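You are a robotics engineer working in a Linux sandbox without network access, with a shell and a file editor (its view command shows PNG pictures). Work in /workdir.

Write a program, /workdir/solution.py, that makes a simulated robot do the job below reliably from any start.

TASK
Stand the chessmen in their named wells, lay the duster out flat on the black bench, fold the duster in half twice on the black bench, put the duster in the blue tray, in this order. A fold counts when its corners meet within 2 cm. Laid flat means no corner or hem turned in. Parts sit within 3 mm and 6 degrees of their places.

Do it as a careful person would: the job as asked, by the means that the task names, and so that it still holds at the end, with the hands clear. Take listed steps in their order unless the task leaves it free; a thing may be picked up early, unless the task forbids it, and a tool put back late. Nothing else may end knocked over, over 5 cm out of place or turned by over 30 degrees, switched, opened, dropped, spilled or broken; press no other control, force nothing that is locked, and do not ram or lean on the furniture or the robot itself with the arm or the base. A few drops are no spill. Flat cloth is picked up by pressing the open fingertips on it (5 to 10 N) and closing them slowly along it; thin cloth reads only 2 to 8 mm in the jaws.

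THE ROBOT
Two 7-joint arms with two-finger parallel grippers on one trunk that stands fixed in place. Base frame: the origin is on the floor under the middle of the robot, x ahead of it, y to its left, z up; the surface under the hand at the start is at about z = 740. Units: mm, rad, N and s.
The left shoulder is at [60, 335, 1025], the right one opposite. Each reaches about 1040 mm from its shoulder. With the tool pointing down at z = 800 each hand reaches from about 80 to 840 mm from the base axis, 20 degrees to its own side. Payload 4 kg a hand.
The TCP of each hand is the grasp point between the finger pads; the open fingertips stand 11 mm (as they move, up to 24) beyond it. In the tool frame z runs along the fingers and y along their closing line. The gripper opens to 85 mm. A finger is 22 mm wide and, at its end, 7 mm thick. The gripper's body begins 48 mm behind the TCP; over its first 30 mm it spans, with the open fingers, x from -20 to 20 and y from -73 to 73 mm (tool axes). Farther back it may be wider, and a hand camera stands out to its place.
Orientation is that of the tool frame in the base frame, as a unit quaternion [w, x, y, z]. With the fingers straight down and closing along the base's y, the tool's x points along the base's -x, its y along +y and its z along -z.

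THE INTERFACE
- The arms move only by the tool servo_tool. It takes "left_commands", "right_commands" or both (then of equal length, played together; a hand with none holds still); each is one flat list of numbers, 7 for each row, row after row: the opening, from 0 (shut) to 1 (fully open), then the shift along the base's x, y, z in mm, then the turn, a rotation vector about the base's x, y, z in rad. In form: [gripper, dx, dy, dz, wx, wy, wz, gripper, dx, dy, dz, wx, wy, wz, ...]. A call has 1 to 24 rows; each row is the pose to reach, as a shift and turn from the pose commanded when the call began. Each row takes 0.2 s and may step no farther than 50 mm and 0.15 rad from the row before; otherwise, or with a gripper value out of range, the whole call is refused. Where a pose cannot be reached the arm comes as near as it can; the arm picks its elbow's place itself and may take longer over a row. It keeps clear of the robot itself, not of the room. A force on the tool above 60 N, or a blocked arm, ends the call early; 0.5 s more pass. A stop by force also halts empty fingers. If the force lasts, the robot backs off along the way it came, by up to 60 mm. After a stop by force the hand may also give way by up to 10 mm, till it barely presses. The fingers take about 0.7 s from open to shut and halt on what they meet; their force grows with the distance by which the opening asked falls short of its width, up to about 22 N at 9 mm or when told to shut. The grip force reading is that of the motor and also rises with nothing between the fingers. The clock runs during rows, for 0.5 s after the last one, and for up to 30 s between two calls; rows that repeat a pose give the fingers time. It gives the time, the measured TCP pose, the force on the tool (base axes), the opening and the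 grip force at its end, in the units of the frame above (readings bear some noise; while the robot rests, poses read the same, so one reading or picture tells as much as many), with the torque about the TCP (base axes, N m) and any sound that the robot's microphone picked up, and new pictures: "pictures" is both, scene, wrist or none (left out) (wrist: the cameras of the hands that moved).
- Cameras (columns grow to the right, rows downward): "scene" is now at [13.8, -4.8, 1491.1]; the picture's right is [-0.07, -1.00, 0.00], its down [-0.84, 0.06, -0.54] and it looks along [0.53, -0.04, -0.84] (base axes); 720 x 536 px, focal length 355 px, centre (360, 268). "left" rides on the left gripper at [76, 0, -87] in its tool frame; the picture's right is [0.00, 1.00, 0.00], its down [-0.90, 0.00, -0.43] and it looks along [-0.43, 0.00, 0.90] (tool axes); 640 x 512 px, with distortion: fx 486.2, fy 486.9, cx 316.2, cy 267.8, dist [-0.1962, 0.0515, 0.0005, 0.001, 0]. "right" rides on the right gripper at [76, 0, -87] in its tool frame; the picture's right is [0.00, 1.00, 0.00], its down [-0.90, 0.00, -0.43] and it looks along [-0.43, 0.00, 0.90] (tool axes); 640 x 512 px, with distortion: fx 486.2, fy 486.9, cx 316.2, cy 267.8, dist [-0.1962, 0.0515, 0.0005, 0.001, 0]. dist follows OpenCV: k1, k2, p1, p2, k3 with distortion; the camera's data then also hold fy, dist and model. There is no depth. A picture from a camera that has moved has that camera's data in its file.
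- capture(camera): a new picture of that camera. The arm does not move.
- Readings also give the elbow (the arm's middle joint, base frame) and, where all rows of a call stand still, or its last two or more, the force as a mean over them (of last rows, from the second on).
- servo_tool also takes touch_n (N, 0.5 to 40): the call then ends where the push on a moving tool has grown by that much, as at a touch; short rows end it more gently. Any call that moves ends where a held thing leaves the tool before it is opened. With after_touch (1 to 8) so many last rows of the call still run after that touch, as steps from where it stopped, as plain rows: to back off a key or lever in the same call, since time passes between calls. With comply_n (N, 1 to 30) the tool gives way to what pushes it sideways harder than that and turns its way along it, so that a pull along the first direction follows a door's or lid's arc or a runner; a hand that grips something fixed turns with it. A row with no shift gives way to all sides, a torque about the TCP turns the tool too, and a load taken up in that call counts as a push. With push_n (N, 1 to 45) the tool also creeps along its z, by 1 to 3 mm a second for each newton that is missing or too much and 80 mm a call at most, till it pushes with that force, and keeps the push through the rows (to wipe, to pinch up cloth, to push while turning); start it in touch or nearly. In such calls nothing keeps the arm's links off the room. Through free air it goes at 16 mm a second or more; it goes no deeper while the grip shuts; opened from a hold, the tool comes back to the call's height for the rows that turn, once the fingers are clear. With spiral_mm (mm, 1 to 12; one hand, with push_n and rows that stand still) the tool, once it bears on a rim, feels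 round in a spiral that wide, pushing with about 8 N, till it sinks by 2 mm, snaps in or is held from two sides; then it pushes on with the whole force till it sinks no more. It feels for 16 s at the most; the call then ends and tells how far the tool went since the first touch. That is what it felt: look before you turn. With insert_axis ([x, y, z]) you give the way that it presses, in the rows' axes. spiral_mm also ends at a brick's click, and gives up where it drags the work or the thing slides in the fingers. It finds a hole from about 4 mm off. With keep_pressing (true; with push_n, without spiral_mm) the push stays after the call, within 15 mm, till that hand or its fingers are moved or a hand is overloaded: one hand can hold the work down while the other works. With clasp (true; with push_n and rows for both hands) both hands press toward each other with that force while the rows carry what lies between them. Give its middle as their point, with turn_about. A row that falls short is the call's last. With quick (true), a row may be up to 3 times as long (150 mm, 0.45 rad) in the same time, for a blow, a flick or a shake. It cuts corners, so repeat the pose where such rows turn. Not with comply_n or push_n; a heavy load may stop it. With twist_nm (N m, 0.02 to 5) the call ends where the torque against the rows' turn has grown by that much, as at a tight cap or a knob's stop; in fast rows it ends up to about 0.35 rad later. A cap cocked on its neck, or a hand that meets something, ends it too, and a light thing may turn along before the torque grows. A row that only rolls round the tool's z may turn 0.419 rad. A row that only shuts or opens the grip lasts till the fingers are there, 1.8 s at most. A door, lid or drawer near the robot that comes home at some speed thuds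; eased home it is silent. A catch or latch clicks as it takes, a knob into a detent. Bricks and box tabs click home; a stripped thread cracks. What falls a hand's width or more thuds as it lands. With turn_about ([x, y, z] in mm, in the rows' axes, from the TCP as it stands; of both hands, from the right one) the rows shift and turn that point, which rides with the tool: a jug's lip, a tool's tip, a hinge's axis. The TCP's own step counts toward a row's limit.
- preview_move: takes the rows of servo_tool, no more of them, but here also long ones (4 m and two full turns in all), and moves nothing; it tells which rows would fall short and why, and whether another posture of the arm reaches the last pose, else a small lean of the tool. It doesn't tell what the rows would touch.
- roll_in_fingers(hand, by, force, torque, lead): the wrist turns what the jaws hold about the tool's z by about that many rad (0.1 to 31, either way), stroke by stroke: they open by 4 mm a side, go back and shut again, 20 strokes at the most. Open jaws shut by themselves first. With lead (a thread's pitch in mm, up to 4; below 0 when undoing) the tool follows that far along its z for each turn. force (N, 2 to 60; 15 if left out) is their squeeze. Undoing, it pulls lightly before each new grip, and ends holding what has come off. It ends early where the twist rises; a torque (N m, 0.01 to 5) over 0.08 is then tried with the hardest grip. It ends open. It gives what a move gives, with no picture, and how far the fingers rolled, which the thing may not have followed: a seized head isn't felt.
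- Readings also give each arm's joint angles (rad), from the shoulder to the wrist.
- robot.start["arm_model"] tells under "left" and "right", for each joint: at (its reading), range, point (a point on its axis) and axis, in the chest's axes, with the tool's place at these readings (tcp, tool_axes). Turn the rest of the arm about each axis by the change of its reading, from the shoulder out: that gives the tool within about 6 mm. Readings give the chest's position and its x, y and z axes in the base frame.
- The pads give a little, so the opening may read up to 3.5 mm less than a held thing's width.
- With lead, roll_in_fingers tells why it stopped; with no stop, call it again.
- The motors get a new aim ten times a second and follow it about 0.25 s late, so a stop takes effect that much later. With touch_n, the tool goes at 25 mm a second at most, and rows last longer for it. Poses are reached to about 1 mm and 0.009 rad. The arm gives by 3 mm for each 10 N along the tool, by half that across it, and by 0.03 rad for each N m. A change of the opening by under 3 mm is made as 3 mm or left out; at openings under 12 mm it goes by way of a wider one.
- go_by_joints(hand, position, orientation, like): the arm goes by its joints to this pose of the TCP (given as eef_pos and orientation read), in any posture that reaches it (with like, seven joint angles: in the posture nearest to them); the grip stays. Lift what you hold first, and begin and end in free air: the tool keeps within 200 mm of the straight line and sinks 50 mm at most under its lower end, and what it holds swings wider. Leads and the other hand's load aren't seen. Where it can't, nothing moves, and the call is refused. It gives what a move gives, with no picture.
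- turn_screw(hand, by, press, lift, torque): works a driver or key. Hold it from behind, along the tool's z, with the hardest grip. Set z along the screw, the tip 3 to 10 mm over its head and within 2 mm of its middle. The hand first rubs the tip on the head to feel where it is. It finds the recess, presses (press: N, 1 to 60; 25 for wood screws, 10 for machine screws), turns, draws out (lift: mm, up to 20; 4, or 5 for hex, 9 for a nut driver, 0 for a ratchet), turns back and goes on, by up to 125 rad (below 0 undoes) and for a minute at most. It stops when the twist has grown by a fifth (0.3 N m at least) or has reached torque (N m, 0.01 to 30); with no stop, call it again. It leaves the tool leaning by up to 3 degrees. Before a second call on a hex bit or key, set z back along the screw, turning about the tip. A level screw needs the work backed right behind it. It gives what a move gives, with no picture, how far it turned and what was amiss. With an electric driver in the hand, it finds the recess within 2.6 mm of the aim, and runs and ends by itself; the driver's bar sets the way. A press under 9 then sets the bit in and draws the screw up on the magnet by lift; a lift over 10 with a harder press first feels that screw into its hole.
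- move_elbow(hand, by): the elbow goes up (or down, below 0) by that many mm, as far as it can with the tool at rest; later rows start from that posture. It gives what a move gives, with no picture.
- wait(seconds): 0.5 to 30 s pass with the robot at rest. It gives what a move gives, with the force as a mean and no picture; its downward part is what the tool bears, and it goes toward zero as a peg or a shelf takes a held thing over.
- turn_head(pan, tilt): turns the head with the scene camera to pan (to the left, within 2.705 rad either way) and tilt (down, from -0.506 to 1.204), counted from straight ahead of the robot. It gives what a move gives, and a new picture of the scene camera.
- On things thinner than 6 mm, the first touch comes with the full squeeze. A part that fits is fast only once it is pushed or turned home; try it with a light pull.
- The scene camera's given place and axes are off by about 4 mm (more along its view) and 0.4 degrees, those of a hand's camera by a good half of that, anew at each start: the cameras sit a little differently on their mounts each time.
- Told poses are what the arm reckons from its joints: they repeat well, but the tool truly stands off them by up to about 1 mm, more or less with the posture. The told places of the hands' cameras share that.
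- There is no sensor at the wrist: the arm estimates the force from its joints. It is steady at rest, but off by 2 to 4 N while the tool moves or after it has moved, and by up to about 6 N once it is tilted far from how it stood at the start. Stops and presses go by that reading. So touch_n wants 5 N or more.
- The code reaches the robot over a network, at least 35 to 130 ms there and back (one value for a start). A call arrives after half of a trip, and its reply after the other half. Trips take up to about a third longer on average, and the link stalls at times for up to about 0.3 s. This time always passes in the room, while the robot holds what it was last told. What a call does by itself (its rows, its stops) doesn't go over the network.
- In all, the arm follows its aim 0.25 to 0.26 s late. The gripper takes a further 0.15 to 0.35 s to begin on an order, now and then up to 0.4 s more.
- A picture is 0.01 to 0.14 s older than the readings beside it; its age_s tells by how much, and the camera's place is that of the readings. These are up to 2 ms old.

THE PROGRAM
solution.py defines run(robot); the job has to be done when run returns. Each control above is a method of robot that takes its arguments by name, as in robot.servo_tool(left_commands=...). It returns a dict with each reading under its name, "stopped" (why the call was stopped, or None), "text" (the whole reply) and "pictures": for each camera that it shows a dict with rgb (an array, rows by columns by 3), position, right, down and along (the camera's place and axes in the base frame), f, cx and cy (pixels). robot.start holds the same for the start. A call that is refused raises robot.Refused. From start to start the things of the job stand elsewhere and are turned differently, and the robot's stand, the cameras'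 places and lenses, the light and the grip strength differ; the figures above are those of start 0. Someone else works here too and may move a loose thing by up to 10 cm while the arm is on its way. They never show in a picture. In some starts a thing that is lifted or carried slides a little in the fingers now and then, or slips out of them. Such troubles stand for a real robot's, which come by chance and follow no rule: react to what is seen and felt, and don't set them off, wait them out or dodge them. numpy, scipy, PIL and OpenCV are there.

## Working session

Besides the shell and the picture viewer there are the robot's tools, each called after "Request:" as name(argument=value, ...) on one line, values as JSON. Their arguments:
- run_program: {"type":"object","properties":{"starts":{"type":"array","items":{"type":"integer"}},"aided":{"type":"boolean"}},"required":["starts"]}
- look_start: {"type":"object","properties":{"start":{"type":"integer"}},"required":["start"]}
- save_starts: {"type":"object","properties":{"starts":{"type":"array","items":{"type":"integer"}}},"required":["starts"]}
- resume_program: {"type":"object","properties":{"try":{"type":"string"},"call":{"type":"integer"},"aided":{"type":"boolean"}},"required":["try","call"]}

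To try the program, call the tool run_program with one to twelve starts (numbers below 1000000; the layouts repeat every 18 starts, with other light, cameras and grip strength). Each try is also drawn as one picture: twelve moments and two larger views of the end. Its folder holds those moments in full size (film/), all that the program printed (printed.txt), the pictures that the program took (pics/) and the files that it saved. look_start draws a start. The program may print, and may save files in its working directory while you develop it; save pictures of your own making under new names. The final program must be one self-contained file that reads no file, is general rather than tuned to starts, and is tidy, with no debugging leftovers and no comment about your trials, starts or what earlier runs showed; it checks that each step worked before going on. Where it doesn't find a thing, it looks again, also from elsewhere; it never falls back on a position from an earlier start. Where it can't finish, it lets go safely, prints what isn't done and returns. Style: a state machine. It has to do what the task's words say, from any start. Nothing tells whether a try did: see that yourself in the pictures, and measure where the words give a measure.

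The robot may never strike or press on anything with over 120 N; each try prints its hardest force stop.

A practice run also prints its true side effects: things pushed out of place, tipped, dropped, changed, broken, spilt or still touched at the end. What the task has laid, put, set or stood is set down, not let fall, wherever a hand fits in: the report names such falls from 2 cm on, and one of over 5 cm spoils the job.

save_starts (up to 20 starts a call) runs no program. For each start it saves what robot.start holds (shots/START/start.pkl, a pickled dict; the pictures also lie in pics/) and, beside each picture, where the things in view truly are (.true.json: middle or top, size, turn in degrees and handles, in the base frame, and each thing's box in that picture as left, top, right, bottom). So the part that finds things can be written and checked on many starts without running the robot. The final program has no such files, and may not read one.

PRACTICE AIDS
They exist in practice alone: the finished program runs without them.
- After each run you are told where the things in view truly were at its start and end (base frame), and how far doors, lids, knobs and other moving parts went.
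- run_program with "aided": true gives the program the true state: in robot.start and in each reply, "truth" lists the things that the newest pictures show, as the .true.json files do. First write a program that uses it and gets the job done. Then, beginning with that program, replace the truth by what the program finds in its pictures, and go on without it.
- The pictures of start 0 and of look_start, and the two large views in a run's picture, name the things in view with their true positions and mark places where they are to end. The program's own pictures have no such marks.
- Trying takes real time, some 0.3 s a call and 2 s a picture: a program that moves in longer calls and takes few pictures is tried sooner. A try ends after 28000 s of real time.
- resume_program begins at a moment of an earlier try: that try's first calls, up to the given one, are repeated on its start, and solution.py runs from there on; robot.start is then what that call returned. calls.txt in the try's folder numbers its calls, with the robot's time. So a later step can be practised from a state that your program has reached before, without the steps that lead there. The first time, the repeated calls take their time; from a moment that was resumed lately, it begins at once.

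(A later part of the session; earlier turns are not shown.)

```bash
cd /workdir && cat src/h_duster.py src/z_job.py && cat dev/e_batch.py dev/dbg.py
```

```text
# ---------------------------------------------------------------- the duster's shape

SIDE = 290.0
CLOTH_Z = BENCH_Z + 1.0


def fit_line(points):
    """A point on the best line, its direction (first point to last) and the points' scatter."""
    middle = points.mean(0)
    direction = np.linalg.svd(points - middle, full_matrices=False)[2][0]
    direction *= np.sign(direction @ (points[-1] - points[0])) or 1
    return middle, direction, np.std((points - middle) @ left_of(direction))


def crossing(a, along_a, b, along_b):
    slant = left_of(along_a) @ along_b
    return b + along_b * (left_of(along_a) @ (a - b)) / (slant if abs(slant) > 0.05 else 0.05)


class Spot:
    """A place on the duster's outline: a corner or a piece of hem, unless `doubt` is high."""

    def __init__(self, index, place, hems, marks, scales):
        self.index, self.place, self.hems, self.marks = index, place, hems, np.array(marks)
        self.inward = unit(left_of(hems[1] - hems[0]))
        self.is_tip = hems[0] @ hems[1] > -0.9
        self.doubt = float(np.sum(np.log1p((self.marks / scales) ** 2)) + self.is_tip * 10 * max(abs(marks[0]) - 0.3, 0))


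def weave(view, yellow):
    """The cloth's fine texture, free of shading and of even contrast."""
    inside = ndimage.binary_erosion(yellow).astype(np.float32)
    shade = np.log(view.rgb[..., :2].mean(2, dtype=np.float32) + 10) * inside

    def smoothed(sigma):
        return cv2.GaussianBlur(shade, (0, 0), sigma) / (cv2.GaussianBlur(inside, (0, 0), sigma) + 1e-4)

    texture = (smoothed(0.8) - smoothed(2.8)) * inside
    return texture / np.sqrt(cv2.GaussianBlur(texture ** 2, (0, 0), 3.5) + 1e-5)


class Stereo:
    """Several views of the duster; `hidden` marks for each what the fingers cover."""

    def __init__(self, views, hidden):
        self.views, self.masks = views, [yellow_mask(view) for view in views]
        self.layers = [np.dstack([weave(view, mask), signed_distance(mask | covered | ~view.valid),
                                  view.valid & ~covered]).astype(np.float32)
                       for view, mask, covered in zip(views, self.masks, hidden)]

    def compare(self, points):
        """For each point: how well the views agree on the weave there, how many pixels it lies
        outside the duster in any of them, and how many of them show it."""
        texture, outside, known = np.moveaxis(
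            [view.sample(layer, points) for view, layer in zip(self.views, self.layers)], -1, 0)
        count, outside = known.sum(0), outside.max(0)
        agreement = (texture.sum(0) ** 2 - (texture ** 2).sum(0)) / np.maximum(count * (count - 1), 6)
        return agreement * ((outside <= 0) & (count > 1.5)), outside, count


class Shape:
    """The duster on the bench, from several views: its outline and its height everywhere."""

    def __init__(self, stereo, around):
        places = np.concatenate([view.on_plane(np.argwhere(mask)[::20, ::-1], CLOTH_Z)[:, :2]
                                 for view, mask in zip(stereo.views, stereo.masks)])
        places = places[np.abs(places - around).max(1) < 330]
        if len(places) < 100:
            raise Setback('the duster is not to be seen')
        self.plan = plan = Plan(np.round(places.min(0)) - 25, np.round(places.max(0)) + 25, 1.0)
        levels = np.cumsum(np.linspace(1.2, 2.6, 42)) - 5.2
        matches, inside = [], np.zeros(plan.shape, bool)
        for level in levels:
            match, outside, count = stereo.compare(at_height(plan.points, CLOTH_Z + level))
            weight = cv2.GaussianBlur(np.float32((outside <= 0) & (count > 1.5)), (0, 0), 3.5) + 0.15
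            match = (cv2.GaussianBlur(match, (0, 0), 3.5) + 0.4 * cv2.GaussianBlur(match, (0, 0), 9)) / weight
            matches.append(np.where(outside < 1.5, match, -1))
            inside |= (outside <= 0) & (count > 0.5 + (level > 2)) & (level > -1)
        found = blobs(inside, 2000)
        if not found:
            raise Setback('the duster is not to be seen')
        self.mask = np.zeros(plan.shape, bool)
        self.mask[found[0][:, 1], found[0][:, 0]] = True
        self.mask = ndimage.binary_fill_holes(self.mask)
        self.area, self.centre = float(self.mask.sum()), plan.places(found[0].mean(0))
        self.outline = self._outline()
        self.height = self._height(np.array(matches), levels)
        chords = np.roll(self.outline, -6, 0) - np.roll(self.outline, 6, 0)
        bearings = np.arctan2(chords[:, 1], chords[:, 0])
        self.bend = wrap(np.roll(bearings, -6) - np.roll(bearings, 6))
        self.inward = heading(bearings + np.pi / 2).T
        self.rim = np.median([self.height_at(self.outline + depth * self.inward) for depth in (4, 8, 12)], 0)

    def _height(self, matches, levels):
        """The best matching level in each cell, counted from where the cloth lies lowest."""
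        best = np.clip(matches.argmax(0), 1, len(levels) - 2)
        before, top, after = (np.take_along_axis(matches, best[None] + k, 0)[0] for k in (-1, 0, 1))
        between = np.clip(0.5 * (before - after) / np.minimum(before + after - 2 * top, -1e-6), -0.5, 0.5)
        height = cv2.medianBlur(np.interp(best + between, np.arange(len(levels)), levels).astype(np.float32), 5)
        core = ndimage.binary_erosion(self.mask, iterations=3)
        height = height[tuple(ndimage.distance_transform_edt(~core, return_distances=False, return_indices=True))]
        low = height[core & (height < 2.0)]
        self.floor = float(np.percentile(low, 35)) if len(low) > 1500 else 0.0
        return height - self.floor

    def _outline(self):
        """The outline, counter-clockwise, a point to the millimetre."""
        contours, _ = cv2.findContours(self.mask.astype(np.uint8), cv2.RETR_EXTERNAL, cv2.CHAIN_APPROX_NONE)
        points = ndimage.gaussian_filter1d(self.plan.places(max(contours, key=len)[:, 0]), 1.0, 0, mode='wrap')
        if cv2.contourArea(points.astype(np.float32), True) < 0:
            points = points[::-1]
        loop = np.concatenate([points, points[:1]])
        marks = np.append(0, np.cumsum(np.linalg.norm(np.diff(loop, axis=0), axis=1)))
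        return np.stack([np.interp(np.arange(0, marks[-1] - 0.5), marks, c) for c in loop.T], 1)

    def stretch(self, first, last):
        return self.outline[np.arange(first, last) % len(self.outline)]

    def covers(self, points):
        return self.plan.value(self.mask, points) > 0.5

    def height_at(self, points):
        return self.plan.value(self.height, points)

    @property
    def surface(self):
        sparse = self.mask[::6, ::6]
        return at_height(self.plan.points[::6, ::6][sparse], CLOTH_Z + self.height[::6, ::6][sparse])

    def corners(self):
        """The corners of the four-sided figure that fits the outline, counter-clockwise."""
        corners = cv2.boxPoints(cv2.minAreaRect(self.outline.astype(np.float32))).astype(float)
        if cv2.contourArea(corners.astype(np.float32), True) < 0:
            corners = corners[::-1]
        for reach in (30, 14, 8):
            lines = []
            for a, b in zip(corners, np.roll(corners, -1, 0)):
                along = unit(b - a)
                run, off = (self.outline - a) @ along / np.linalg.norm(b - a), (self.outline - a) @ left_of(along)
                near = (np.abs(run - 0.5) < 0.42) & (np.abs(off) < reach)
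                lines.append(fit_line(self.outline[near])[:2] if near.sum() > 30 else (a, along))
            corners = np.array([crossing(*lines[k - 1], *lines[k]) for k in range(4)])
        return corners

    def untidiness(self, folds):
        """Under one if the duster lies flat, or neatly folded in half so many times: its outline
        is then a full rectangle of the right size, and nothing stands up."""
        corners = self.corners()
        sides = np.roll(corners, -1, 0) - corners
        lengths = np.linalg.norm(sides, axis=1)
        beyond = np.max([(self.outline - a) @ -left_of(unit(side)) for a, side in zip(corners, sides)], 0)
        missing = max(np.linalg.norm(self.outline - corner, axis=1).min() for corner in corners)
        skew = np.abs(np.sum(sides * np.roll(sides, 1, 0), 1) / (lengths * np.roll(lengths, 1))).max()
        wanted = (SIDE + 3) / np.array([(1, 1, 1, 1), (2, 2, 1, 1), (2, 2, 2, 2)][folds])
        marks = [np.abs(np.sort(lengths) - wanted).max() / (13, 11, 12)[folds], np.abs(beyond).max() / (9, 10, 12)[folds],
                 missing / (8, 12, 14)[folds], skew / (0.1, 0.12, 0.18)[folds],
                 np.percentile(self.height[self.mask], 99.5) / (12, 24, 36)[folds]]
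        flog('  untidy',folds,np.round(marks,2).tolist(),lengths) #DBG
        return max(marks)

    def has_moved(self, view, hidden):
        """Whether a new view shows the duster elsewhere."""
        cells, heights = self.plan.points[self.mask], self.height[self.mask]
        points = np.concatenate([at_height(cells, CLOTH_Z + share * heights) for share in (0, 0.5, 1)])
        pixels = np.round(view.project(points)).astype(int)
        pixels = pixels[((pixels >= 0) & (pixels < view.valid.shape[::-1])).all(1)]
        expected = np.zeros(view.valid.shape, bool)
        expected[pixels[:, 1], pixels[:, 0]] = True
        expected, yellow, clear = grow(expected, 3), yellow_mask(view), view.valid & ~grow(hidden, 14)
        wrong = (expected & ~grow(yellow, 16)) | (yellow & ~grow(expected, 12))
        flog('  moved?',np.sum(wrong & clear)/max(np.sum(expected & clear),1),np.sum(expected & clear)) #DBG
        return np.sum(wrong & clear) > 0.08 * np.sum(expected & clear) + 1500

    def tips(self):
        before = self.outline - np.roll(self.outline, 14, 0)
        after = np.roll(self.outline, -14, 0) - self.outline
        bend = wrap(np.arctan2(*after.T[::-1]) - np.arctan2(*before.T[::-1]))
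        peaks = (bend == ndimage.maximum_filter1d(bend, 25, mode='wrap')) & (bend > 0.6)
        return sorted((self._tip(k) for k in np.flatnonzero(peaks)), key=lambda tip: tip.doubt)

    def _tip(self, k):
        sides = self.stretch(k - 30, k - 3)[::-1], self.stretch(k + 4, k + 31)
        (a, along_a, scatter_a), (b, along_b, scatter_b) = map(fit_line, sides)
        angle = np.arccos(np.clip(along_a @ along_b, -1, 1))
        rounding = np.linalg.norm(self.stretch(k - 4, k + 5) - crossing(a, along_a, b, along_b), axis=1).min()
        steps = Plan((4, 4), (36, 36), 2).points.reshape(-1, 2)
        heights = self.height_at(self.outline[k] + steps[steps.sum(1) < 52] @ [along_a, along_b])
        marks = [angle - np.pi / 2, max(rounding - 1.5, 0), max(scatter_a, scatter_b),
                 max(np.median(heights), 0), np.subtract(*np.percentile(heights, [90, 10]))]
        return Spot(k, self.outline[k], (along_a, along_b), marks, [0.22, 1.6, 0.6, 2.5, 4.0])

    def hems(self):
        """Spots along the outline where it runs straight and low."""
        spots, steps = [], Plan((-18, 4), (19, 44), 2).points.reshape(-1, 2)
        for k in range(0, len(self.outline), 10):
            _, along, scatter = fit_line(self.stretch(k - 16, k + 17))
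            heights = self.height_at(self.outline[k] + steps @ [along, left_of(along)])
            marks = [scatter, max(np.median(heights), 0), np.subtract(*np.percentile(heights, [90, 10]))]
            if scatter < 1.0 and self.rim[k] < 6:
                spots.append(Spot(k, self.outline[k], (-along, along), marks, [0.6, 2.5, 5.0]))
        return spots

    def joined(self, a, b):
        """Whether one smooth, low hem runs counter-clockwise from spot `a` to spot `b`."""
        length = (b.index - a.index) % len(self.outline)
        between = (a.index + np.arange(16 * a.is_tip, length - 16 * b.is_tip)) % len(self.outline)
        return 40 < length < SIDE + 20 and np.abs(self.bend[between]).max() < 0.3 and np.median(self.rim[between]) < 3.2

    def folds_facing(self, way):
        """How many millimetres of the outline are folds that face this way or the opposite one."""
        return np.sum(np.clip((self.rim - 2) / 3, 0, 1) * (self.inward @ way) ** 4)


# ---------------------------------------------------------------- the whole job

PATIENCE = 7  # setbacks in a row after which a part of the job is given up
MISREADINGS = (ValueError, IndexError, np.linalg.LinAlgError, cv2.error)


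class Job(Chess, Cloth):
    """The state machine. A state is a method that returns the next state, or None at the end of its part."""

    def __init__(self, robot):
        super().__init__(robot)
        self.clearings = 0

    def prepare(self):
        """Finds the bench's edge and the things on it, and measures the tray."""
        self.park()
        self.front = find_front_edge(self.body.aim_head((480, -100, BENCH_Z)))
        self.survey_bench()
        self.calibrate_on_tray()

    def clear_stand(self):
        """Takes the duster out of the way if it lies against the stand or keeps a chessman from being taken."""
        found = self.survey_bench()
        if self.heap is None or self.failures > 1:
            self.heap = None
            shape = self.examine_at(middle_of(self.spot_duster()))
            near = [np.linalg.norm(shape.outline - place, axis=1).min() < 60 for place in self.loose_places()]
            hinders = self.failures > 3 and (any(near) or len(self.men) < len(WELLS))
            flog('clear?',found and self.stand.distance(shape.outline).min(),near) #DBG
            if self.clearings < 3 and (not found or self.stand.distance(shape.outline).min() < 12 or hinders):
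                self.move_duster()
                self.clearings += 1
                return self.clear_stand
            self.heap = shape.surface
            self.park(self.right)
        return self.look_closer(found)

    def recover(self):
        """Sets down whatever the hands hold and raises them."""
        if self.held and self.left.opening < 4:
            self.held = None
        try:
            if self.held:
                self.put_aside()
            self.put_down()
        except Setback as setback:
            print(f'Letting go on the spot: {setback}.')
            self.let_go()
        for arm in self.body.arms:
            if arm.position[2] < BENCH_Z + 170:
                arm.shift((BENCH_Z + 175 - arm.position[2]) * UP, step=25)
            arm.straighten()

    def let_go(self):
        """Lowers each shut hand till it touches, and opens it."""
        for arm in self.body.arms:
            if arm.grip == 0 and arm.opening > 0.9:
                arm.shift((BENCH_Z + 5 - arm.fingertips[2]) * UP, step=5, touch_n=7)
                arm.set_grip(arm.opening + 20)
        self.held = None

    def work(self, first, most_states):
        """Runs the states from `first` on, and again after each setback. Tells whether they came to their end."""
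        state, self.failures = first, 0
        for _ in range(most_states):
            try:
                flog('STATE',state.__name__,'t',self.body.readings['t'],'rt',_time.time()-_T0) #DBG
                state = state()
            except (Setback, *MISREADINGS) as setback:
                print(f'Setback in {state.__name__}: {setback}.')
                setback_log(self,setback) #DBG
                state, self.failures = first, self.failures + 1
                with contextlib.suppress(Setback):
                    self.recover()
            if state is None or self.failures > PATIENCE:
                break
        with contextlib.suppress(Setback):
            self.recover()
        return state is None

    def run(self):
        chess_done = duster_done = False
        if self.work(self.prepare, 10):
            self.work(self.clear_stand, 150)
            duster_done = self.work(self.find_duster, 90)
            chess_done = self.work(self.survey, 50)
        with contextlib.suppress(Setback):
            self.park()
        if not chess_done:
            print(f'Not done: only {len(self.seated)} of the {len(WELLS)} chessmen are seen to stand in their wells.')
        if not duster_done:
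            print('Not done: the duster does not lie in the tray, laid flat and folded twice.')
        if chess_done and duster_done:
            print('Done.')


def run(robot):
    Job(robot).run()
_SN=[0]
def SNAP(job,txt,arm=None):
    b=job.body; arm=arm or (job.right if job.right.grip==0 else job.left); v=b.look(arm.name); t=true_duster(b)
    im=cv2.resize(v.rgb[75:525,28:703],(300,200),interpolation=cv2.INTER_AREA); cv2.putText(im,f'{_N[0]} {txt} {arm.name[0]} {job.left.opening:.1f} {job.right.opening:.1f}',(3,14),0,.45,(255,0,0),1)
    cv2.imwrite(f'snap{_SN[0]:02d}_{txt}.png',im[...,::-1]); _SN[0]+=1
    if t:
        C=np.array(t['own_corners']); flog('  snap',txt,'call',_TR[1],*[x for a in b.arms for x in (a.name[0],a.fingertips,a.opening)],(C-arm.fingertips).round().astype(int).tolist())
_ff=Cloth.first_fold
def first_fold(self):
    if not hasattr(self,'waited'):
        self.waited=1; flog(' spread',0,0,'WAIT')
        for _ in range(3): self.body.call('wait',seconds=30)
        return self.examine
    return _ff(self)
Cloth.first_fold=first_fold
def run(robot):
    job=Job(robot); HEM[:]=[(37,48),(28.5,42)][int(abs(robot.start['left_eef_pos'][0])*10)%2]; flog('HEM',HEM)
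    job.work(job.prepare,10); job.work(job.clear_stand,150); n=len(job.seated)
    done=job.work(job.find_duster,34); t=true_duster(job.body); C=np.array(t['own_corners']) if t else np.zeros((4,3))
    job.park(); log('seated',n,'duster',done,'gap',np.linalg.norm(C[:,None]-C,axis=2).max(),'hem',HEM[0],'t',job.body.readings['t'],'rt',_time.time()-_T0)

# ---- DEV ONLY
import time as _time, json as _json
_T0=_time.time()
def log(*a):
    print(*[np.round(v,1).tolist() if isinstance(v,np.ndarray) else (round(float(v),2) if isinstance(v,(float,np.floating)) else v) for v in a],flush=True)
def brief(arm,tag=''):
    r=arm.body.readings; log(tag,'t',r['t'],arm.name[0],arm.position,'F',arm.reading('contact_force'),'o',arm.opening,'g',arm.reading('grip_force'),(r['stopped'] or '')[:40],'rt',round(_time.time()-_T0))
def truth(body,name='duster',cam='scene'):
    if cam: body.look(cam)
    out=[t for t in body.readings.get('truth',[]) if t['name']==name]
    if name=='duster':
        if not out: return None
        t=out[0]; log('duster',np.array(t['own_corners']).astype(int).tolist(),'open',t['lies_open'],'top',t['top_z'],'t',body.readings['t'],'rt',round(_time.time()-_T0)); return np.array(t['own_corners'],float)
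    return out
def loadpic(path):
    path=path[:-4] if path.endswith('.png') else path
    d=_json.load(open(path+'.json')); d['rgb']=cv2.imread(path+'.png')[:,:,::-1].copy(); return d
def crop(path,size=90,out=450):
    v=View(loadpic(path)); bl=blobs(yellow_mask(v))
    if not bl: return cv2.resize(v.rgb,(out,out))
    c=((bl[0].min(0)+bl[0].max(0))/2).astype(int); size=max(size,int(np.ptp(bl[0],axis=0).max()/2+10))
    im=cv2.copyMakeBorder(v.rgb,500,500,500,500,cv2.BORDER_CONSTANT)[c[1]+500-size:c[1]+500+size,c[0]+500-size:c[0]+500+size]
    im=cv2.resize(im,(out,out),interpolation=cv2.INTER_CUBIC); p=path.split('/'); cv2.putText(im,p[-3][-7:]+' '+p[-1][:5],(3,14),0,.5,(0,255,0),1); return im
def sheet(ims,cols=4,out='pics/m.png'):
    ims=list(ims)
    while len(ims)%cols: ims.append(ims[0]*0)
    cv2.imwrite(out,np.vstack([np.hstack(ims[i:i+cols]) for i in range(0,len(ims),cols)])[:,:,::-1])
import pickle as _pickle
_LOG=[]; _N=[0]
def flog(*a):
    if not _LOG: _LOG.append(open('log.txt','w'))
    print(*[np.round(v,1).tolist() if isinstance(v,np.ndarray) else (round(float(v),2) if isinstance(v,(float,np.floating)) else v) for v in a],file=_LOG[0],flush=True)
def true_duster(body):
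    t=[t for t in body.readings.get('truth') or [] if t['name']=='duster']
    return t[0] if t else None
_TR=[]
def trace(body,control,arguments):
    if not _TR: _TR.append(open('trace.txt','w')); _TR.append(0)
    _TR[1]+=1; r=body.readings; f=lambda k,n=0:' '.join(f'{v:.{n}f}' for v in np.atleast_1d(r.get(k,0)))
    print(_TR[1],f"{r['t']:.1f}",control[:7],*[f'{k}={v}' for k,v in arguments.items() if 'comm' not in k and np.isscalar(v)],*[f"|{a[0]} {f(a+'_eef_pos',1)} F {f(a+'_contact_force',1)} o {f(a+'_opening',1)} q {f(a+'_joint angles',1)}" for a in ('left','right')],(r.get('stopped') or '')[:70],file=_TR[0],flush=True)
def draw_shape(shape,views,C=None,marks=(),half=220):
    p=Plan(shape.centre-half,shape.centre+half+.5,1.); H=shape.plan.value(shape.height,p.points); M=shape.covers(p.points)
    v=views[0]; im=v.sample(v.rgb,at_height(p.points,CLOTH_Z+ndimage.gaussian_filter(H,3)*M)).astype(np.uint8)
    col=cv2.applyColorMap(np.clip(np.sqrt((np.maximum(H,-1)+1)/45)*255,0,255).astype(np.uint8),cv2.COLORMAP_TURBO)[...,::-1]*M[...,None]
    out=[]
    for k,im in enumerate((im,col)):
        im=im[::-1,::-1].astype(np.uint8).copy(); Q=lambda q:tuple(int(v) for v in np.array(im.shape[1::-1])-1-np.round(p.pixels(q)))
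        if C is not None:
            for c in C: cv2.circle(im,Q(c),5,(0,255,0) if c[2]<745 else (255,255,255),1)
        if k:
            for t in shape.tips()[:6]: cv2.putText(im,f'{t.doubt:.0f}',Q(t.place-14*t.inward-[5,-5]),0,.55,(255,255,255),2)
        else: cv2.putText(im,f'c {shape.centre[0]:.0f},{shape.centre[1]:.0f} a{shape.area/SIDE**2:.2f}',(4,2*half-6),0,.5,(255,255,255),1)
        out.append(im[:2*half,:2*half])
    return np.vstack(out)
def dump(job,centre):
    views,hidden=job.last_views
    t=true_duster(job.body); C=np.array(t['own_corners']) if t else None; s=job.shape
    flog('scan',_N[0],'area',s.area/SIDE**2,'floor',s.floor,'true',t and t['lies_open'],C,'t',job.body.readings['t'],'rt',_time.time()-_T0)
    for tip in s.tips()[:6]: flog('   tip',tip.place,tip.doubt,np.round(tip.marks,2).tolist(),'true' if C is not None and np.linalg.norm(C-at_height(tip.place,741),axis=1).min()<7 else '')
    cv2.imwrite(f'scan{_N[0]:02d}.png',draw_shape(s,views,C)[:,:,::-1])
    _pickle.dump(dict(centre=centre,truth=t,views=[dict(jpg=cv2.imencode('.jpg',v.rgb,[1,97])[1],valid=np.packbits(v.valid),hidden=np.packbits(h),f=v.f,centre=v.centre,position=v.position,axes=v.axes) for v,h in zip(views,hidden)]),open(f'scan{_N[0]:02d}.pkl','wb')); _N[0]+=1
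def load_scan(path):
    d=_pickle.load(open(path,'rb')); views=[]; hidden=[]
    for q in d['views']:
        v=View.__new__(View); v.rgb=cv2.imdecode(q['jpg'],1); sh=v.rgb.shape[:2]; un=lambda a:np.unpackbits(a)[:sh[0]*sh[1]].reshape(sh)>0
        v.valid=un(q['valid']); v.f,v.centre,v.position,v.axes=q['f'],q['centre'],q['position'],q['axes']; views.append(v); hidden.append(un(q['hidden']))
    return views,hidden,d['centre'],d['truth']
def SNAP(job,txt,arm=None): pass
def dump_views(name,views,hidden,**more):
    _pickle.dump(dict(centre=more,truth=None,views=[dict(jpg=cv2.imencode('.jpg',v.rgb,[1,97])[1],valid=np.packbits(v.valid),hidden=np.packbits(h),f=v.f,centre=v.centre,position=v.position,axes=v.axes) for v,h in zip(views,hidden)]),open(name,'wb'))
def setback_log(job,e):
    import traceback
    flog('SETBACK',repr(e),'t',job.body.readings['t'],'call',_TR and _TR[1])
    if not isinstance(e,Setback): flog(traceback.format_exc()); raise SystemExit(traceback.format_exc()[-700:])
    for t in job.body.readings.get('truth') or []:
        if t['name'].startswith('red') and t.get('tilt'): flog('   true',t)
def run_pics(run,cam='left'):
    """call number -> picture path"""
    import glob,re
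    calls=[int(l.split()[0]) for l in open(f'runs/{run}/trace.txt') if f'camera={cam}' in l]
    files=[f for f in sorted(glob.glob(f'runs/{run}/pics/*_{cam}.png'),key=lambda f:int(f.split('/')[-1].split('_')[0])) if '/000_' not in f]
    return dict(zip(calls,files))
def run_view(run,call,cam='left',err=None):
    """view, and an arm stand-in, from a finished run"""
    import types
    pic=loadpic(run_pics(run,cam)[call]); v=View(pic,err)
    l=[l for l in open(f'runs/{run}/trace.txt') if l.split()[0]==str(call)][0].split('|')[1 if cam=='left' else 2].split()
    C=np.array([[0,1,0],[-.902,0,-.431],[-.431,0,.902]]).T
    arm=types.SimpleNamespace(position=np.array(l[1:4],float),opening=float(l[l.index('o')+1]),frame=Rotation.from_matrix(v.told[1]@C.T).as_matrix())
    return v,arm
def overlay(red,man,size=300,gain=1.):
    v=red.view; px=v.project(man.place(man.rim(v))); c=((px.min(0)+px.max(0))/2).astype(int); s=int(np.ptp(px,axis=0).max()/2+15)
    im=np.clip(v.rgb*gain,0,255).astype(np.uint8); im[~red.clear]//=2
    cut=lambda a:cv2.resize(cv2.copyMakeBorder(a,400,400,400,400,0)[c[1]+400-s:c[1]+400+s,c[0]+400-s:c[0]+400+s],(size,size),interpolation=cv2.INTER_CUBIC)
    im=cut(im); m=cut(red.distance)<0; im[m^ndimage.binary_erosion(m)]=(0,160,255)
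    for p in (px-c+s+.5)*size/2/s: cv2.circle(im,tuple(int(x) for x in p),1,(0,255,0),-1)
    return im
def hold_log(job,man,seen,deep):
    arm=job.left; T=[t for t in job.body.readings.get('truth') or [] if t['name']=='red '+man.kind.name.lower()]
    t=min(T,key=lambda t:np.linalg.norm(t['centre']-man.middle)) if T else None
    flog('  in hand',_TR[1],man.kind.name,(seen.position-man.position)@arm.frame,seen.misfit,seen.swelling,'deep',(deep.position-man.position)@arm.frame,deep.misfit,'o',arm.opening,'TRUE',*(((t['centre']-arm.position)@arm.frame,(t['centre']-seen.middle)@arm.frame,t['tilt']) if t else ()))
import builtins as _b
def print(*a,**k):
    if not k and a and str(a[0]).startswith(('Setback in','Letting')): return flog(*a) if a[0].startswith('Let') else None
    _b.print(*a,**k)
```

```bash
cd /workdir && sed -n 283,298p src/m_clothjob.py && cat src/g_hand.py src/b_arm.py && cat dev/snaps.py dev/seq2.py dev/brief.py dev/t_off.py
```

```text
    def glide(self, ways, step=30.0):
        """Moves the hands in step through their waypoints (position, frame)."""
        paths = {arm: [(arm.grip, arm.position, arm.frame)] for arm in ways}
        for goals in zip(*ways.values()):
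            legs = [(path, goal - path[-1][1], rotvec_of(frame @ path[-1][2].T))
                    for path, (goal, frame) in zip(paths.values(), goals)]
            count = int(np.ceil(max(max(np.linalg.norm(shift) / step, np.linalg.norm(rotvec) / 0.13, 1)
                                    for _, shift, rotvec in legs)))
            for path, shift, rotvec in legs:
                grip, position, frame = path[-1]
                path += [(grip, position + t * shift, turn(t * rotvec) @ frame)
                         for t in np.arange(1, count + 1) / count]
        self.body.play({arm: path[1:] for arm, path in paths.items()}, tolerance=14)

    def press(self, holds, force=PRESS):
        self.body.servo({h.arm: [[h.arm.grip / FULL_OPENING, 0, 0, 0, 0, 0, 0]] * 8 for h in holds},

# ---------------------------------------------------------------- the hand's shape

def finger_boxes(opening):
    """Boxes (low and high corner, tool frame) around the pads, fingers and their links."""
    tip, pad = fingertip_reach(opening), opening / 2
    one_side = [((-11, pad, tip - 38), (11, pad + 7.5, tip)),
                ((-8, pad, tip - 38), (8, pad + 13, tip - 5)),
                ((-18, max(pad - 6, 0), tip - 44), (18, pad + 24, tip - 37)),
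                ((-18, max(pad - 6, 0), tip - 52), (18, pad + 32, tip - 44)),
                ((-20, max(pad - 20, 0), tip - 60), (20, min(pad + 36, 74), tip - 52)),
                ((-20, max(pad - 20, 0), tip - 68), (20, min(pad + 40, 74), tip - 60)),
                ((-20, 0, tip - 78), (20, min(pad + 46, 74), tip - 68)),
                ((-20, 0, -100), (20, 63 + 0.12 * opening, tip - 78))]
    other_side = [((a[0], -b[1], a[2]), (b[0], -a[1], b[2])) for a, b in one_side]
    return np.array(one_side + other_side, float)


WRIST_BOXES = np.array([((-38, -38, -150), (38, 38, -85)), ((-52, -20, -128), (0, 20, -80)),
                        ((30, -24, -128), (100, 24, -76)), ((0, -48, -195), (90, 48, -125)),
                        ((-48, -48, -360), (48, 48, -150))], float)


def hand_boxes(opening):
    return np.concatenate([finger_boxes(opening), WRIST_BOXES])


def hand_clearance(position, frame, opening, points):
    """The least distance from the hand to any of the points."""
    local = (points - position) @ frame
    local = local[(np.abs(local[:, :2]).max(1) < 140) & (local[:, 2] < 65)]
    if len(local) == 0:
        return 40.0
    boxes = hand_boxes(opening)
    outside = np.maximum(np.maximum(boxes[:, 0] - local[:, None], local[:, None] - boxes[:, 1]), 0)
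    return min(float(np.sqrt((outside ** 2).sum(2).min())), 40.0)


def hand_corners(position, frame, boxes):
    return [position + block(*box.T) @ frame.T for box in boxes]


def lowest_point(position, frame, opening):
    boxes = hand_boxes(opening)
    return position[2] + np.minimum(boxes[:, 0] * frame[2], boxes[:, 1] * frame[2]).sum(1).min()


def fingers_in(view, arm):
    """The pixels of a hand's own camera that its fingers cover."""
    parts = hand_corners(arm.position, arm.frame, finger_boxes(max(arm.opening, 0))[[0, 1, 2, 3, 8, 9, 10, 11]])
    return grow(silhouette(view, parts), 8)


def arms_in(view, arms):
    """The pixels that these arms cover in the view of a camera that they do not carry."""
    parts = []
    for arm in arms:
        joints = [arm.shoulder - 170 * UP, arm.shoulder, arm.reading('elbow'),
                  arm.position - WRIST_TO_TCP * arm.frame[:, 2]]
        for a, b in zip(joints, joints[1:]):
            parts += [ball(62, a + t * (b - a)) for t in np.linspace(0, 1, 12)]
        parts += hand_corners(arm.position, arm.frame, hand_boxes(arm.opening))
    ahead = [part for part in parts if ((part - view.position) @ view.axes[:, 2]).min() > 10]
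    return grow(silhouette(view, ahead), 3)


# ---------------------------------------------------------------- the other things on the bench

LEAFLET_WIDTH, LEAFLET_DEPTH, LEAFLET_HEIGHT = 420.0, 195.0, 265.0
BENCH_PLAN = Plan((150, -860), (1150, 860), 4.0)


def white_mask(view, hidden):
    """Bright, nearly colourless pixels."""
    colours, pale = channels(view), paleness(view)
    under = view.sample(pale, at_height(BENCH_PLAN.points[40:130, 110:320], BENCH_Z))
    return (pale > np.median(under) + 0.45) & (colours.min(0) > 0.68 * colours.max(0)) & ~hidden


class Leaflet:
    """The tent card at the back of the bench, given by the ends of its front foot."""

    def __init__(self, right_end, left_end):
        along = unit(left_end - right_end)
        spare = max(LEAFLET_WIDTH - np.linalg.norm(left_end - right_end), 0) + 5
        start, back = right_end - spare * along, -left_of(along)
        length = np.linalg.norm(left_end - right_end) + 2 * spare
        u, v = np.meshgrid(np.linspace(0, length, 36), np.linspace(0, LEAFLET_DEPTH, 41))
        rise = LEAFLET_HEIGHT * (1 - np.abs(2 * v / LEAFLET_DEPTH - 1))
        sheet = at_height(start + u[..., None] * along + v[..., None] * back, BENCH_Z + rise)
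        self.points = sheet.reshape(-1, 3)
        self.solid = sheet[::20, ::35].reshape(-1, 3)


def find_leaflet(view, hidden):
    """Finds the straight front foot of the largest white thing."""
    white = cleaned(white_mask(view, hidden), 40)
    face = BENCH_PLAN.of(view, white) > 0.5
    face = cv2.morphologyEx(face.astype(np.uint8), cv2.MORPH_CLOSE, np.ones((5, 5))) > 0
    face[:75] = False
    found = blobs(face, 1500)
    if not found:
        return None
    columns = np.unique(found[0][:, 0])
    foot = BENCH_PLAN.places([(c, found[0][found[0][:, 0] == c, 1].min()) for c in columns])
    lines = [np.abs((foot - a) @ left_of(unit(b - a))) < 5
             for a, b in itertools.combinations(foot[::5], 2) if abs(bearing(b - a) - np.pi / 2) < 0.8]
    if not lines:
        return None
    on_line = foot[max(lines, key=np.sum)]
    return Leaflet(on_line[0], on_line[-1])


def red_spots(view, mask):
    """Rough places of the red things in a mask; a long blob gives one for each end."""
    spots = []
    for pixels in blobs(mask, 12):
        places = view.on_plane(pixels, BENCH_Z + 25)[:, :2]
        area = len(pixels) * (np.linalg.norm(view.on_plane(pixels[0], BENCH_Z) - view.position) / view.f) ** 2
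        if area > 250 and 150 < places[:, 0].mean() < 900 and abs(places[:, 1].mean()) < 800:
            spots.append(places.mean(0))
    return spots


# ---------------------------------------------------------------- arms

FULL_OPENING = 85.0
UPPER_ARM, FOREARM, WRIST_TO_TCP = 421.0, 314.4, 309.5
ROWS_PER_CALL = 20


def fingertip_reach(opening):
    """How far the fingertips stand beyond the TCP at this opening."""
    return np.interp(opening, [0, 20, 43, 65, 85], [24.0, 23.6, 21.6, 17.5, 11.0])


class Arm:
    """One arm: its readings, what it can reach, and straight paths for it."""

    def __init__(self, body, name):
        self.body, self.name = body, name
        self.side = 1 if name == 'left' else -1
        self.shoulder = np.array([60.0, 335.0 * self.side, 1025.0])
        self.grip = min(self.opening, FULL_OPENING)

    def reading(self, key):
        return np.array(self.body.readings[f'{self.name}_{key}'], float)

    @property
    def position(self):
        return self.reading('eef_pos')

    @property
    def frame(self):
        return Rotation.from_quat(np.roll(self.reading('orientation'), -1)).as_matrix()

    @property
    def opening(self):
        return float(self.reading('opening'))

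    @property
    def fingertips(self):
        return self.position + fingertip_reach(self.opening) * self.frame[:, 2]

    @property
    def roll(self):
        return np.pi - self.side * self.reading('joint angles')[6]

    def posture(self, position, frame):
        """With the elbow up: shoulder-to-wrist span, wrist bend, wrist roll (0..2 pi), and the
        upper arm's bearing and rise."""
        reach = np.asarray(position, float) - WRIST_TO_TCP * frame[:, 2] - self.shoulder
        span = np.linalg.norm(reach)
        cos_rise = (UPPER_ARM ** 2 + span ** 2 - FOREARM ** 2) / (2 * UPPER_ARM * span)
        rise = np.arccos(np.clip(cos_rise, -1, 1)) + np.arcsin(reach[2] / span)
        elbow = UPPER_ARM * np.append(np.cos(rise) * unit(reach[:2]), np.sin(rise))
        forearm = unit(reach - elbow)
        hinge = unit(np.cross(forearm, frame[:, 2]))
        bend = np.arccos(np.clip(forearm @ frame[:, 2], -1, 1))
        roll = np.arctan2(-hinge @ frame[:, 0], hinge @ frame[:, 1]) % (2 * np.pi)
        return span, bend, roll, bearing(reach), rise

    def can_reach(self, position, frame):
        span, bend, roll, _, _ = self.posture(position, frame)
        return 256 < span < 718 and 0.25 < bend < 1.95 and abs(roll - np.pi) < 2.85

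    def strain(self, position, frame):
        """Zero for an easy pose, one at the limit of a joint; an upright upper arm adds a little."""
        span, bend, roll, _, rise = self.posture(position, frame)
        return max(0, (span - 640) / 75, (330 - span) / 70, (bend - 1.6) / 0.35, (0.6 - bend) / 0.35,
                   (abs(roll - np.pi) - 1.9) / 0.8, min((rise - 1.25) / 0.35, 0.7))

    def high_elbow(self, position, frame):
        _, _, _, toward, rise = self.posture(position, frame)
        return self.shoulder + UPPER_ARM * np.append(np.cos(rise) * heading(toward), np.sin(rise))

    def links(self, position, frame):
        """Points along the arm and the hand, and at the camera, with the elbow up."""
        elbow = self.high_elbow(position, frame)
        wrist, steps = position - WRIST_TO_TCP * frame[:, 2], np.linspace(0, 1, 9)[:, None]
        bumps = position + np.array([(50, 0, -105), (45, 0, -160), (0, 25, -70), (0, -25, -70)]) @ frame.T
        return np.concatenate([elbow + 0.5 * steps[::2] * (self.shoulder - elbow), elbow + steps * (wrist - elbow),
                               wrist + 0.7 * steps * (position - wrist), bumps])

    def raise_elbow(self):
        """Swings the elbow up, out of the other arm's way, if it has drifted aside."""
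        if np.linalg.norm(self.reading('elbow') - self.high_elbow(self.position, self.frame)) > 45:
            before=self.reading('elbow') #DBG
            self.body.call('move_elbow', hand=self.name, by=150)
            flog('  elbow',self.name,before,self.reading('elbow'),self.high_elbow(self.position, self.frame)) #DBG

    def straighten(self):
        """Brings the elbow back up if the arm has wound itself into an odd posture."""
        joints = self.reading('joint angles')
        span, bend, roll, toward, rise = self.posture(self.position, self.frame)
        if max(abs(joints[0] + self.side * toward), abs(joints[2]), abs(joints[4])) > 1.3:
            elbow = np.arccos(np.clip((span ** 2 - UPPER_ARM ** 2 - FOREARM ** 2) / (2 * UPPER_ARM * FOREARM), -1, 1))
            like = [-self.side * toward, np.pi / 2 - rise, 0, elbow, 0, bend, self.side * (np.pi - roll)]
            flog('straighten',self.name,joints,np.array(like)) #DBG
            self.body.call('go_by_joints', hand=self.name, position=self.position.tolist(),
                           orientation=self.reading('orientation').tolist(), like=[float(q) for q in like])

    def path(self, waypoints, step=45.0, start=None):
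        """Rows (grip, position, frame) through waypoints (position, frame), either may be None.

        The wrist turns the way round that keeps its last joint in range.
        """
        position, frame, roll = self.position if start is None else start, self.frame, self.roll
        swing, yaw = swing_and_yaw(frame)
        toward = bearing(position - WRIST_TO_TCP * frame[:, 2] - self.reading('elbow'))
        rows = []
        for goal, goal_frame in waypoints:
            goal = position if goal is None else np.asarray(goal, float)
            keep_frame = goal_frame is None
            goal_frame = frame if keep_frame else goal_frame
            goal_swing, goal_yaw = swing_and_yaw(goal_frame)
            _, _, goal_roll, goal_toward, _ = self.posture(goal, goal_frame)
            expected = 0.0 if keep_frame else goal_roll - roll + wrap(goal_toward - toward)
            yaw_change = expected + wrap(goal_yaw - yaw - expected)
            swing_change = np.linalg.norm(goal_swing - swing)
            count = int(np.ceil(max(np.linalg.norm(goal - position) / step,
                                    (abs(yaw_change) + swing_change) / 0.14, 1)))
            for t in np.arange(1, count + 1) / count:
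                between = turn(swing + t * (goal_swing - swing)) @ tool_frame(yaw + t * yaw_change)
                rows.append((self.grip, position + t * (goal - position), between))
            roll += yaw_change - wrap(goal_toward - toward)
            position, frame, swing, yaw, toward = goal, goal_frame, goal_swing, goal_yaw, goal_toward
        return rows

    def move(self, *waypoints, step=45.0, grip=None):
        if grip is not None:
            self.grip = grip
        self.body.play({self: self.path(waypoints, step)})

    def shift(self, by, step=45.0, **options):
        """A straight move relative to the commanded pose. Tells whether it was stopped."""
        count = int(np.clip(np.ceil(np.linalg.norm(by) / step), 1, 24))
        rows = [[self.grip / FULL_OPENING, *np.multiply(by, (k + 1) / count), 0, 0, 0]
                for k in range(count)]
        return self.body.servo({self: rows}, **options)

    def set_grip(self, opening, rows=1, **options):
        steps = np.linspace(self.grip, opening, rows + 1)[1:]
        self.grip = opening
        self.body.servo({self: [[g / FULL_OPENING, 0, 0, 0, 0, 0, 0] for g in steps]}, **options)


class Body:
    """The robot: both arms, the head and the cameras."""

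    def __init__(self, robot):
        self.robot = robot
        self.readings = dict(robot.start)
        self.left, self.right = Arm(self, 'left'), Arm(self, 'right')
        self.arms = (self.left, self.right)
        self.mount_errors = {}

    def call(self, control, **arguments):
        try:
            reply = getattr(self.robot, control)(**arguments)
        except self.robot.Refused as refusal:
            raise Setback(f'{control} was refused: {refusal}') from refusal
        self.readings.update(reply)
        trace(self,control,arguments) #DBG
        return reply

    def servo(self, rows_by_arm, **options):
        commands = {f'{arm.name}_commands': [float(v) for row in rows for v in row]
                    for arm, rows in rows_by_arm.items()}
        return bool(self.call('servo_tool', **commands, **options)['stopped'])

    def play(self, paths, tolerance=8.0):
        """Plays the arms' paths together, and raises a Setback if one does not get there."""
        count = max(len(path) for path in paths.values())
        bases = {arm: (arm.position, arm.frame) for arm in paths}
        for first in range(0, count, ROWS_PER_CALL):
            rows = {arm: [] for arm in paths}
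            for arm, path in paths.items():
                origin, origin_frame = bases[arm]
                for k in range(first, min(first + ROWS_PER_CALL, count)):
                    grip, position, frame = path[min(k, len(path) - 1)]
                    rows[arm].append([grip / FULL_OPENING, *(position - origin),
                                      *rotvec_of(frame @ origin_frame.T)])
                arm.grip, bases[arm] = grip, (position, frame)
            stopped = self.servo(rows)
            for arm, (position, frame) in bases.items():
                if (np.linalg.norm(arm.position - position) > tolerance
                        or np.linalg.norm(rotvec_of(frame @ arm.frame.T)) > 0.08):
                    why = self.readings['stopped'] if stopped else 'out of reach'
                    flog('short',arm.name,arm.position,position,rotvec_of(frame @ arm.frame.T)*57,arm.reading('joint angles'),self.readings['stopped']) #DBG
                    raise Setback(f'the {arm.name} hand did not arrive: {why}')

    def other(self, arm):
        return self.left if arm is self.right else self.right

    def gap_between(self, poses):
        """How near the middle lines of the two arms come, given a pose for each."""
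        left, right = (arm.links(*poses[arm]) for arm in self.arms)
        return np.linalg.norm(left[:, None] - right, axis=2).min()

    def look(self, camera):
        picture = self.call('capture', camera=camera)['pictures'][camera]
        return View(picture, self.mount_errors.get(camera))

    def aim_head(self, point):
        """Turns the head toward a point and returns its view."""
        pan = bearing(point)
        tilt = min(np.arctan2(1490.0 - point[2], np.hypot(point[0], point[1])), 1.2)
        return View(self.call('turn_head', pan=pan, tilt=float(tilt))['pictures']['scene'])

import sys,glob,cv2,numpy as np
# snaps.py RUN [pattern]: one row per start with the snapshots and the scans after folds
rows=[]
for d in sorted(glob.glob(f'runs/{sys.argv[1]}*'),key=lambda f:int(f.split('start')[1])):
    F=[f for f in sorted(glob.glob(d+'/snap*.png')) if len(sys.argv)<3 or any(k in f for k in sys.argv[2].split(','))]
    for f in F:
        im=cv2.imread(f); cv2.putText(im,d.split('start')[1],(3,194),0,.6,(0,255,0),2); rows.append(im)
n=6; rows=rows[:48]
while len(rows)%n: rows.append(rows[0]*0)
cv2.imwrite('pics/m.png',np.vstack([np.hstack(rows[i:i+n]) for i in range(0,len(rows),n)]))
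import re,sys,glob,json,numpy as np,cv2
# seq2.py RUN_startS[:first-last] ...: the scans in order, with the step that led to each
ims=[]
for arg in sys.argv[1:]:
    name,*r=arg.split(':'); lo,hi=map(int,r[0].split('-')) if r else (0,99); d=f'runs/{name}/'; info=[]
    for l in open(d+'log.txt'):
        w=l.split()
        if not w: continue
        if w[0]=='STATE' and w[1] not in('examine','spread'): info=[w[1][:6]]
        if w[0]=='spread': info=[w[3]]
        if w[0]=='stretched' and info: info+=[f'w{float(w[1]):.0f} T{float(w[2]):.1f} o{w[3]},{w[4]}']
        if w[:2]==['fit','in']: info+=[f'f{w[2]},{float(w[3]):.0f}']
        if w[0]=='scan' and w[1]!='by':
            if lo<=int(w[1])<=hi:
                a=cv2.imread(d+f'scan{int(w[1]):02d}.png'); im=cv2.resize(np.vstack([a[20:420,20:-20],a[460:-20,20:-20]]),(228,456),interpolation=cv2.INTER_AREA); im=cv2.copyMakeBorder(im,30,0,0,0,0)
                cv2.putText(im,f'{name[9:]}-{w[1]} a{float(w[3])*100:.0f} '+' '.join(info[:1]+info[2:]),(3,12),0,.45,(255,255,255),1);cv2.putText(im,' '.join(info[1:2]),(3,27),0,.45,(255,255,255),1); ims.append(im)
            info=[]
n=min(8,len(ims))
while len(ims)%n: ims.append(ims[0]*0)
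cv2.imwrite('pics/m.png',np.vstack([np.hstack(ims[i:i+n]) for i in range(0,len(ims),n)]))
import re,sys,glob,json,numpy as np
# one line per run: states of the cloth part, setbacks
for f in sorted(glob.glob(f'runs/{sys.argv[1]}_start*/log.txt'),key=lambda f:int(f.split('start')[1].split('/')[0])):
    out=[]; st=''
    for l in open(f):
        w=l.split()
        if not w: continue
        if w[0]=='STATE':
            st=w[1]
            if st in('first_fold','second_fold','put_in_tray','move_duster','find_duster'): out.append({'first_fold':'F1','second_fold':'F2','put_in_tray':'TRAY','move_duster':'mv','find_duster':'find'}[st]+(f'@{float(w[3]):.0f}' if st=='find_duster' else ''))
        elif w[0]=='spread': out.append(w[3])
        elif w[0]=='scan' and w[1]!='by':
            m=re.search(r'\[\[.*\]\]',l); C=np.array(json.loads(m.group())) if m else None; a=float(w[3])
            if out and out[-1] in('F1','F2','TRAY') and C is not None:
                D=np.linalg.norm(C[:,None]-C,axis=2); out[-1]+='('+(f'{np.sort(D,1)[:,1].max():.0f}' if out[-1]=='F1' else f'{D.max():.0f}')+')'
            else: out.append(f'{a*100:.0f}')
        elif w[0]=='untidy': u=max(json.loads(re.search(r'\[.*?\]',l).group())); out[-1]+=f'u{u:.1f}' if u<2 else ''
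        elif w[0]=='SETBACK': out.append('!'+st+':'+re.sub(r"SETBACK Setback\(.(the )?|.\) t [0-9.]* call",'',l.strip()).replace('hand did not arrive','')[-48:]+'!')
    print(f[9:-8],' '.join(out)[:int(sys.argv[2]) if len(sys.argv)>2 else 420])
import sys,time,pickle,glob,json; sys.path.insert(0,'dev')
import lib
from lib import *
lib._LOG.append(sys.stdout)
class Fake:
    class Refused(Exception): pass
    def __init__(s,n): s.start=pickle.load(open(f'shots/{n}/start.pkl','rb'))
def offline(n):
    job=Job(Fake(n)); g={}; men={}
    for f in glob.glob(f'shots/{n}/pics/*.true.json'):
        for t in json.load(open(f))['things']:
            g[t['name']]=t
            if t['name'].startswith('red'): men[tuple(np.round(t['centre'][:2]))]=t
    st=g['cream show stand']; job.stand=Stand(*st['centre'][:2],np.radians(st['yaw']))
    be=g['black bench']['top'] if 'black bench' in g else [610,80]
    job.tray=Tray(be[0]-170,be[1]-360,0); job.front=be[0]-390
    job.labels=['BISHOP','QUEEN','KING','BISHOP','ROOK','KNIGHT','KNIGHT','ROOK']
    job.loose=[Man(KINDS[t['name'].split()[1].upper()],at_height(t['centre'],740),turn_z(np.radians(t['yaw']))) for t in men.values()]
    return job
if __name__=='__main__':
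    lib._LOG[0]=open('/dev/null','w')
    for n in range(18):
        job=offline(n); t0=time.time(); out=[]
        while job.loose:
            job.choose(); c=job.plan_transfer(job.man,job.well)[0]; job.loose.remove(job.man); job.seated.add(job.well)
            out.append(f'{job.man.kind.name[:2]}{job.well}:{c:.0f}/{np.degrees(job.grasp[1]):.0f}')
        print(n,*out,round(time.time()-t0,1))
```

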